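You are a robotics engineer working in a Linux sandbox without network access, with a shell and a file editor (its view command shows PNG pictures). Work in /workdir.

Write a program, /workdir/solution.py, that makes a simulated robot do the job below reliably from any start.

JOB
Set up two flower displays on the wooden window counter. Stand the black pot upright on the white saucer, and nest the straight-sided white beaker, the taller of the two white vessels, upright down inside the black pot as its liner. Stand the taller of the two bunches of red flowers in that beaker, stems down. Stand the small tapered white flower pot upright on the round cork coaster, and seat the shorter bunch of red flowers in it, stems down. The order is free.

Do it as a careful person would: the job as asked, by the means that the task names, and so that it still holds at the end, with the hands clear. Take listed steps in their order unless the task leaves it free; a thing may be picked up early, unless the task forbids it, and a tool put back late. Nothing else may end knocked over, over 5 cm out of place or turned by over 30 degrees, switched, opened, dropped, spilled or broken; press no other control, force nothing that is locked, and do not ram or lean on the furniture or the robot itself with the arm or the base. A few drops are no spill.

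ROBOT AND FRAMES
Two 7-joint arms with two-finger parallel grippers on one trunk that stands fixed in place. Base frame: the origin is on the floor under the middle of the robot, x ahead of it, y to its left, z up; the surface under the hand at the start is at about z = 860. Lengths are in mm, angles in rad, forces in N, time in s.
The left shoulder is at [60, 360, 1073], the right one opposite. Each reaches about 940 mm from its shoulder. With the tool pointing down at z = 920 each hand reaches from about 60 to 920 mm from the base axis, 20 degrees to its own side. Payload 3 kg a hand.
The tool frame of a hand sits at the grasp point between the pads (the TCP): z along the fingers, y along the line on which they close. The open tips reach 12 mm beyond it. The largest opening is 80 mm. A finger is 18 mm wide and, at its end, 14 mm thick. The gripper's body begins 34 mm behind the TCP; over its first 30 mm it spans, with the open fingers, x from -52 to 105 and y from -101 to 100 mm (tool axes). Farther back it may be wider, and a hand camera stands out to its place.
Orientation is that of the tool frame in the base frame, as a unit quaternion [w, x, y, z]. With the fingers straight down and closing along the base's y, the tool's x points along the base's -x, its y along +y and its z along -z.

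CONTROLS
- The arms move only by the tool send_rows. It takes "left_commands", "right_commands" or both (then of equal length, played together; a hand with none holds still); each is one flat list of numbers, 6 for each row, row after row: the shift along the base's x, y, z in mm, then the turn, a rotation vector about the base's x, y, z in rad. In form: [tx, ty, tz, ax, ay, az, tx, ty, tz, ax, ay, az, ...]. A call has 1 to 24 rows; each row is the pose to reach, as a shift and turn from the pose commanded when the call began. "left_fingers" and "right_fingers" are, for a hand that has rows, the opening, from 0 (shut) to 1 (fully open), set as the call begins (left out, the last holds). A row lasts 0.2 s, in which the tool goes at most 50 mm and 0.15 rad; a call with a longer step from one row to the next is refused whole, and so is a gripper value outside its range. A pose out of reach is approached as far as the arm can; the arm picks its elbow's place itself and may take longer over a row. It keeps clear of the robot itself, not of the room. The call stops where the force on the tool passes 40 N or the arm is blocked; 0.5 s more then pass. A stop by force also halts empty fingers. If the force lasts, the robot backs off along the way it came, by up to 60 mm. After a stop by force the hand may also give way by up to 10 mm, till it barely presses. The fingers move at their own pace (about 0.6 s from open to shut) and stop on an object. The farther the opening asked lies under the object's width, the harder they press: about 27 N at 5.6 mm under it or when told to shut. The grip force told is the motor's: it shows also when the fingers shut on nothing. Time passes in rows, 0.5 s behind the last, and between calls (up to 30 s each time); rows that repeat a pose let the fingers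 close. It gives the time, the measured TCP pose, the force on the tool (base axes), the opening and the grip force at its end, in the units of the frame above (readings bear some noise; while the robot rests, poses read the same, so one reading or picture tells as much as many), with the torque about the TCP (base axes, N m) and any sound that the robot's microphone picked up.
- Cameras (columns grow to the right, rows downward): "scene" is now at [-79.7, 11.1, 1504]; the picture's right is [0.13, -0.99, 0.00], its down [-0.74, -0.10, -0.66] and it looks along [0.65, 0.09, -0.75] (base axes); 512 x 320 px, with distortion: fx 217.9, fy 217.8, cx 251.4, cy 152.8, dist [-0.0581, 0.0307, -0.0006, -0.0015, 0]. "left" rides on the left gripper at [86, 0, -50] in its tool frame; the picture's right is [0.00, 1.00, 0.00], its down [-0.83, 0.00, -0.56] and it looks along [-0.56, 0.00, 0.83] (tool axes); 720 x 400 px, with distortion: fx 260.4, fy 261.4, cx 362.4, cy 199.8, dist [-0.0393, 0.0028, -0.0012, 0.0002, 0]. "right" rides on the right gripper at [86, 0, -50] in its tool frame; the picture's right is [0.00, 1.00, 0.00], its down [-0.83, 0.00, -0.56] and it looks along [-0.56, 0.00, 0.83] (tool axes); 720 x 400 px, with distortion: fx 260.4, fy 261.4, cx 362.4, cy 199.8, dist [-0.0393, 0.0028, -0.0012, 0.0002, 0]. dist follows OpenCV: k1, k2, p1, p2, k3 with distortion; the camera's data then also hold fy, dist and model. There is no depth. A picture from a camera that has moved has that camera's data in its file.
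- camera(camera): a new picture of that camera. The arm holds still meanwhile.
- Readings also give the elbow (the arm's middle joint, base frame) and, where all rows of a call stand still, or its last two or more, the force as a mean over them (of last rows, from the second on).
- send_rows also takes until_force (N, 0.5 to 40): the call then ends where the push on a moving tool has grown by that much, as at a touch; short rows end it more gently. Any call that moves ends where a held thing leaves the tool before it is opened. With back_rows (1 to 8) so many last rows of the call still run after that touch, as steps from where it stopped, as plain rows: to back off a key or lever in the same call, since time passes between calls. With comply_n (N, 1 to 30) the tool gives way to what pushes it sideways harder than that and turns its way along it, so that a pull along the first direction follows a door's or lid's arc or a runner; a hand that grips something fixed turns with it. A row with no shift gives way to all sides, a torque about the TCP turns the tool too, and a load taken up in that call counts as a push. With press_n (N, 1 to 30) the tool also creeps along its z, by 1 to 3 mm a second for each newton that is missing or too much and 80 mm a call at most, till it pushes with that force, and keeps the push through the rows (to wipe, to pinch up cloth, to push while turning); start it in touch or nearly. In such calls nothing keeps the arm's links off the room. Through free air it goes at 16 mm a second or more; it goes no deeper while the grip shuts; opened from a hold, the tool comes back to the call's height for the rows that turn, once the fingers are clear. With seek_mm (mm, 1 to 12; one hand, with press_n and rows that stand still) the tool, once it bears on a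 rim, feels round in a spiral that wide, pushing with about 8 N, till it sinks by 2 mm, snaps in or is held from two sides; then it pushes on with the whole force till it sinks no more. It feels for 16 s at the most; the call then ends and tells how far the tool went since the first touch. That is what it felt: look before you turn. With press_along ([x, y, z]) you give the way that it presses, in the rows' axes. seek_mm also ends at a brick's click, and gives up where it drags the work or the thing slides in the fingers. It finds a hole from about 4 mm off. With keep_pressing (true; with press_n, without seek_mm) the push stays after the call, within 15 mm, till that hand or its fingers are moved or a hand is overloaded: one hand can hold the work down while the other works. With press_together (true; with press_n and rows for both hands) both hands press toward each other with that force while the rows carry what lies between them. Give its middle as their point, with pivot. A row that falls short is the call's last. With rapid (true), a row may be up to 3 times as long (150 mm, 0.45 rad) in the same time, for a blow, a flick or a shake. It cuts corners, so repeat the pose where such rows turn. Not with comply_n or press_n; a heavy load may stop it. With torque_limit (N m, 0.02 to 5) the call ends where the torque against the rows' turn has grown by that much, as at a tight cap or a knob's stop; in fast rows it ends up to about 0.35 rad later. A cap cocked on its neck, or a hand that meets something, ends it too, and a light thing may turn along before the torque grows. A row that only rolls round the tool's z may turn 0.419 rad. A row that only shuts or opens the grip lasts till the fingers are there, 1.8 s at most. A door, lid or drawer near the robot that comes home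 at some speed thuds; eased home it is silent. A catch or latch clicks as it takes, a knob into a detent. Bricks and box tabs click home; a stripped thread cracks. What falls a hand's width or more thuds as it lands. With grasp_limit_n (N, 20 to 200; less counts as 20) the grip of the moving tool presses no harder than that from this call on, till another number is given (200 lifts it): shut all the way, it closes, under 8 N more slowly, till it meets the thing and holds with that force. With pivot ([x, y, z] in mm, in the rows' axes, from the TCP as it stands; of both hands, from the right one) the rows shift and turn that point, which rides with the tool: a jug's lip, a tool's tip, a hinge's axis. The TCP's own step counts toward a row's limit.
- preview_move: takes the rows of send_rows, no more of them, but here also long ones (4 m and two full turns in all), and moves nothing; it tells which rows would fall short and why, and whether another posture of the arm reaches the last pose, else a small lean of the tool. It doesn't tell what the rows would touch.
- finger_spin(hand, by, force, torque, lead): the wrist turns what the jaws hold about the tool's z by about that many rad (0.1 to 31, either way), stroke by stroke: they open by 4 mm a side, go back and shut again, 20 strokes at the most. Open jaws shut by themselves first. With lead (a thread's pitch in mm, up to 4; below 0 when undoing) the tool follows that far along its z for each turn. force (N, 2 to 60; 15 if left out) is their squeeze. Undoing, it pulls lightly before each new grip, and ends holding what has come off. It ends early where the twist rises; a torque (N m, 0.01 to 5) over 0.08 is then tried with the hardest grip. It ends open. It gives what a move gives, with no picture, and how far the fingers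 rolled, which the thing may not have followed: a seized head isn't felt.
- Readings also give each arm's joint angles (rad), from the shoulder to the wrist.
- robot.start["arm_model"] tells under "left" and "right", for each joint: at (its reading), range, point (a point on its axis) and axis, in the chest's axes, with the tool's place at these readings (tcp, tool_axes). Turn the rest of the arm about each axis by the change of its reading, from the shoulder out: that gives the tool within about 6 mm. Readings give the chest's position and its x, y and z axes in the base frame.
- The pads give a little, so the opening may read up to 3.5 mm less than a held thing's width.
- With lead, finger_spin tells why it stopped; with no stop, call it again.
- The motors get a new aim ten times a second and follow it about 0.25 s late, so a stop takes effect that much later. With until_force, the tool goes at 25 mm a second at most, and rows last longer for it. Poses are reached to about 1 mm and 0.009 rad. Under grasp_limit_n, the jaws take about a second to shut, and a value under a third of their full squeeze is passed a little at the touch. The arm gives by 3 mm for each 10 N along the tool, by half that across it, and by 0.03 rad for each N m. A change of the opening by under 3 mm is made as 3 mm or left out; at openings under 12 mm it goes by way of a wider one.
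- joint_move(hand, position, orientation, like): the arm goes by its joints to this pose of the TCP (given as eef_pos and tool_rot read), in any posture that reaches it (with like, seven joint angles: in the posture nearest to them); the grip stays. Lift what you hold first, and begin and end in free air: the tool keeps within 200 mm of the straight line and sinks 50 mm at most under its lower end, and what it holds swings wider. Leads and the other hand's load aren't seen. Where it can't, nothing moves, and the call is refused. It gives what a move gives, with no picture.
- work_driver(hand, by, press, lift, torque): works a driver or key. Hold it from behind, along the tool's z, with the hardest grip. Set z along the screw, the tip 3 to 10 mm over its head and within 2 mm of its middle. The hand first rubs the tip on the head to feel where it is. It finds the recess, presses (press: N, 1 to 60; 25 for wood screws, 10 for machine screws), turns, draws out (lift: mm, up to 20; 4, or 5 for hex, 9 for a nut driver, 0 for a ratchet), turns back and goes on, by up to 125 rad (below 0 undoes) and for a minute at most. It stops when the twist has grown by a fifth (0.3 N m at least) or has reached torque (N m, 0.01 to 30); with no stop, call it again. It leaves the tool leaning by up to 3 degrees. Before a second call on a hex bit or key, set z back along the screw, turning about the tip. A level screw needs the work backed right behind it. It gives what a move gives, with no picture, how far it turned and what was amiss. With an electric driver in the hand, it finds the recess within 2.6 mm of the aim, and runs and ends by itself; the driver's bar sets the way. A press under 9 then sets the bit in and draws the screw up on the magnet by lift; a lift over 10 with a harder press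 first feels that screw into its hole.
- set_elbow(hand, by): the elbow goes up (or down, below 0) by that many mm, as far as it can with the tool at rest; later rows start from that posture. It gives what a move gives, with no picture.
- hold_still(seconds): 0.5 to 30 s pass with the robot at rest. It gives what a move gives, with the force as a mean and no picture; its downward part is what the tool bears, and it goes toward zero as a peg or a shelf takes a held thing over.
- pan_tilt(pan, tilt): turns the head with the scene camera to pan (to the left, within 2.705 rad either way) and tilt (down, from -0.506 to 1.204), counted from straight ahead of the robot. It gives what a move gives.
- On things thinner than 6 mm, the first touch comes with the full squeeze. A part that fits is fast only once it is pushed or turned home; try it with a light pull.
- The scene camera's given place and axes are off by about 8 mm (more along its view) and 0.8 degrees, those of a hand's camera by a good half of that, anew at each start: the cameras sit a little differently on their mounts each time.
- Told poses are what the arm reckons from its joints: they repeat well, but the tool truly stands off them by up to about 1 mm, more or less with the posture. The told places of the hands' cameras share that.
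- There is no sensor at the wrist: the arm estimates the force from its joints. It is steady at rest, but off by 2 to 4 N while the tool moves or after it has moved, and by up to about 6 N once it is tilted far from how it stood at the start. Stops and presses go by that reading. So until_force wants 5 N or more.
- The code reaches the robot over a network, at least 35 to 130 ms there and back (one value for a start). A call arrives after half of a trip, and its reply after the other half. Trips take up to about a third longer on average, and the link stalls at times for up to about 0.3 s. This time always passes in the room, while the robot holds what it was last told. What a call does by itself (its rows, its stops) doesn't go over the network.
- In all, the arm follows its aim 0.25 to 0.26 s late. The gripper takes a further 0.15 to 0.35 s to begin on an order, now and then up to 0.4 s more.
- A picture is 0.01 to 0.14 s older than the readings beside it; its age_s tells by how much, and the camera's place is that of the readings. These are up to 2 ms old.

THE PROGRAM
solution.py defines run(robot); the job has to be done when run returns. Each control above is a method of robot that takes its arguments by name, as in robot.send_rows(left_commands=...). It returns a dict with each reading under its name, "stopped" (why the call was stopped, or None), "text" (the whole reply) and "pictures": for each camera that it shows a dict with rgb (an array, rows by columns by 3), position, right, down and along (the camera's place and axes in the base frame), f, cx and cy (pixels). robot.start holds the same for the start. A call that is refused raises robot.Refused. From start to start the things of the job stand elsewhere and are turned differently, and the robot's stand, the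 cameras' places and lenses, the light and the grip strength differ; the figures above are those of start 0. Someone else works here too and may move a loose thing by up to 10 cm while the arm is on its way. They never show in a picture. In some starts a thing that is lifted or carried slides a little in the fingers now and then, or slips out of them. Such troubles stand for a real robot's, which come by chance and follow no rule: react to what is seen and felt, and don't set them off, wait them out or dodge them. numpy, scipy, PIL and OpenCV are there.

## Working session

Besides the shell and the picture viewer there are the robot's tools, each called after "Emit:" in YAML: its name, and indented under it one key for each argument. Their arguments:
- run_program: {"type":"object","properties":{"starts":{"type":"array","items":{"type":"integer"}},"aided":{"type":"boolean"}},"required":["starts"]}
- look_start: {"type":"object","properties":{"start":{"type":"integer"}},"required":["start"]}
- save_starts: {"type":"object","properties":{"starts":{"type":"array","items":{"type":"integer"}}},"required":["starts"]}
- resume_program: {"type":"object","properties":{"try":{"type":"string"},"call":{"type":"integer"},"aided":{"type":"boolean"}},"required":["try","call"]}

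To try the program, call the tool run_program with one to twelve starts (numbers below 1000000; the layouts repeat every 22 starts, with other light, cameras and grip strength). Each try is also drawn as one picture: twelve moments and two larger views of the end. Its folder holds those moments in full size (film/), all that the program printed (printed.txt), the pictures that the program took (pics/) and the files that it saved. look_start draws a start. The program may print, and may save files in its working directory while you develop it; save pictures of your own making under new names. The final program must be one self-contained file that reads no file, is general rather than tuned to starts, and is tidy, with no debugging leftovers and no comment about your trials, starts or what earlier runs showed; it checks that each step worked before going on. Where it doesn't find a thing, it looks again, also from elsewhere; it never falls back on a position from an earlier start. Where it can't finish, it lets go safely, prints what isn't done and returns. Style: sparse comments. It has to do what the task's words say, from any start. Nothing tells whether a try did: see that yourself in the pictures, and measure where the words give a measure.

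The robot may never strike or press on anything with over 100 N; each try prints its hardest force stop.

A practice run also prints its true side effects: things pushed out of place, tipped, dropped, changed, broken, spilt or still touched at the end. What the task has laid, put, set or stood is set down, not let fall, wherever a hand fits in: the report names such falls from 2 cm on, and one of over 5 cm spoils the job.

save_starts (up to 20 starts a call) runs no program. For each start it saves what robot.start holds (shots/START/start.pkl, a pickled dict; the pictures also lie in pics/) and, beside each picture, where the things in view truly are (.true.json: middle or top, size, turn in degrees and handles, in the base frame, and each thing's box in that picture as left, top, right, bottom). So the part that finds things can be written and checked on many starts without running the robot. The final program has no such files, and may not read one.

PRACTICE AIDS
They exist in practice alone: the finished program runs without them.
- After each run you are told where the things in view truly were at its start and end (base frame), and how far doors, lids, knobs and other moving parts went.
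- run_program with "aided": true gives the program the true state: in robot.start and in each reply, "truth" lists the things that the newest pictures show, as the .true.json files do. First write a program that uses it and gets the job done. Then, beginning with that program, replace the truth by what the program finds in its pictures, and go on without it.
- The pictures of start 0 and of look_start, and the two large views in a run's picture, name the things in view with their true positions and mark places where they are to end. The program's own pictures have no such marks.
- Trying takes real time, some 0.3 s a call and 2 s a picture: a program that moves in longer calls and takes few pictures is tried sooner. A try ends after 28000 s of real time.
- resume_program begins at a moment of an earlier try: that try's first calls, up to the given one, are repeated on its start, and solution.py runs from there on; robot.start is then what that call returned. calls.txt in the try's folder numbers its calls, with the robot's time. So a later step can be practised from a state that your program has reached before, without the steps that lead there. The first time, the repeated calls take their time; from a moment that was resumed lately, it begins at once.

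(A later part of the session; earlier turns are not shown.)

View /workdir/dev/retries.png

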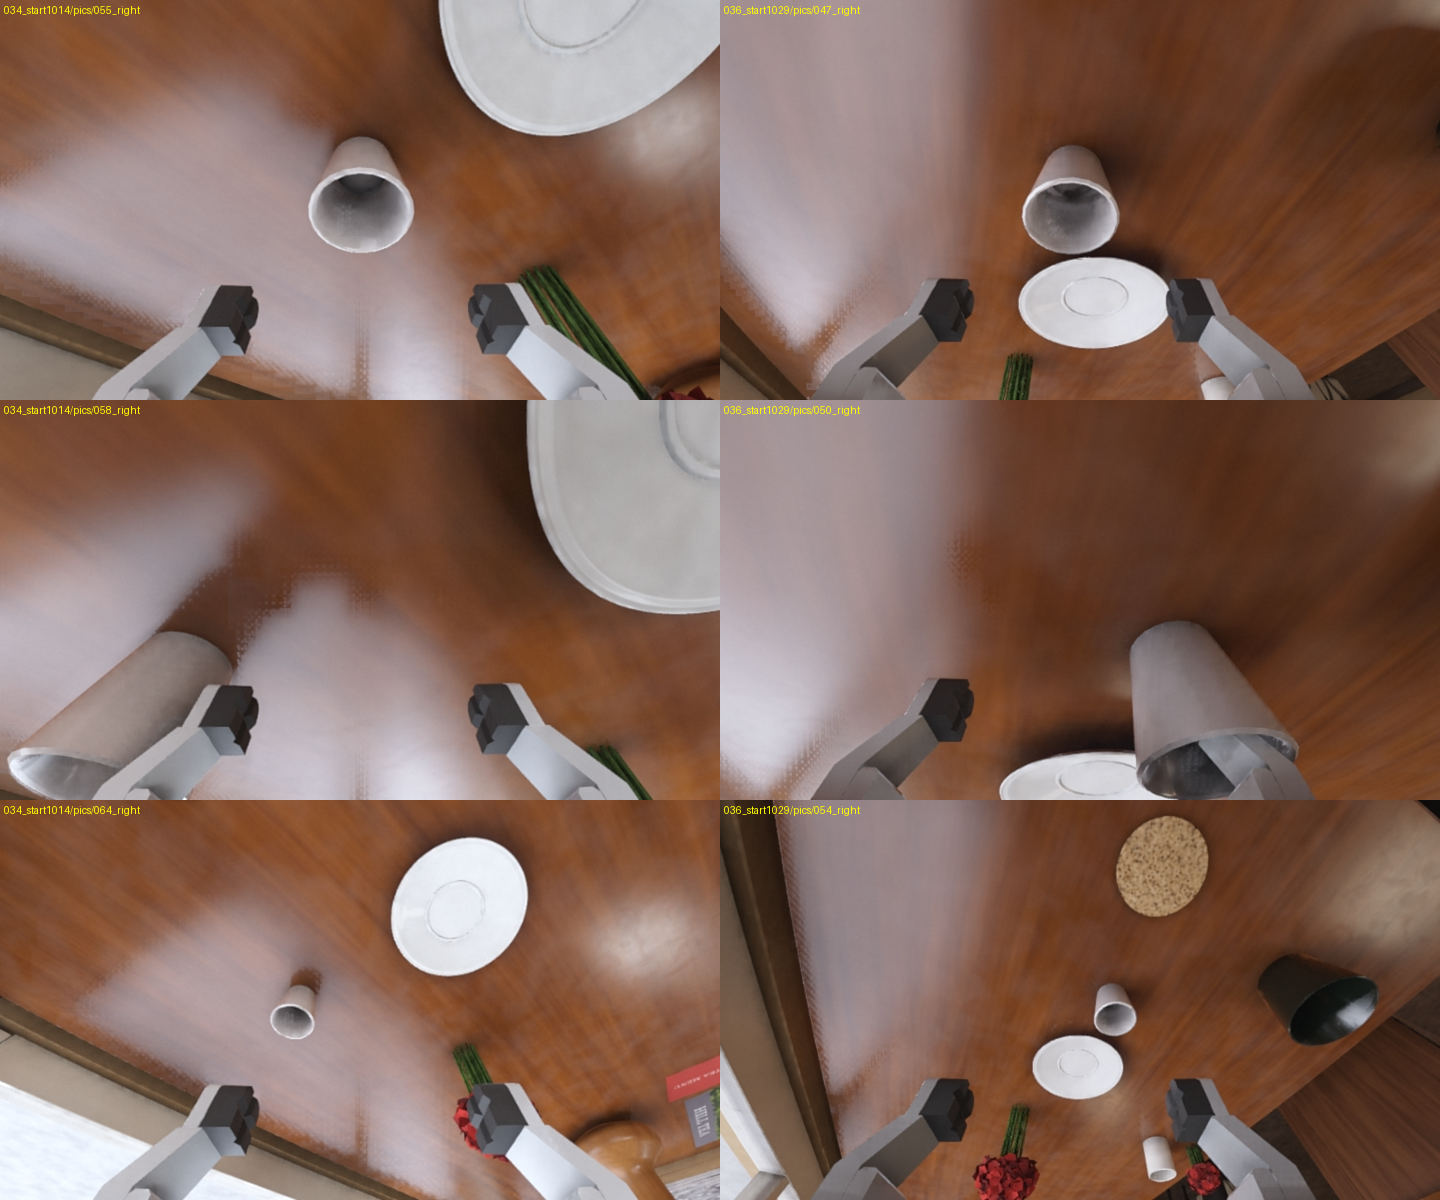

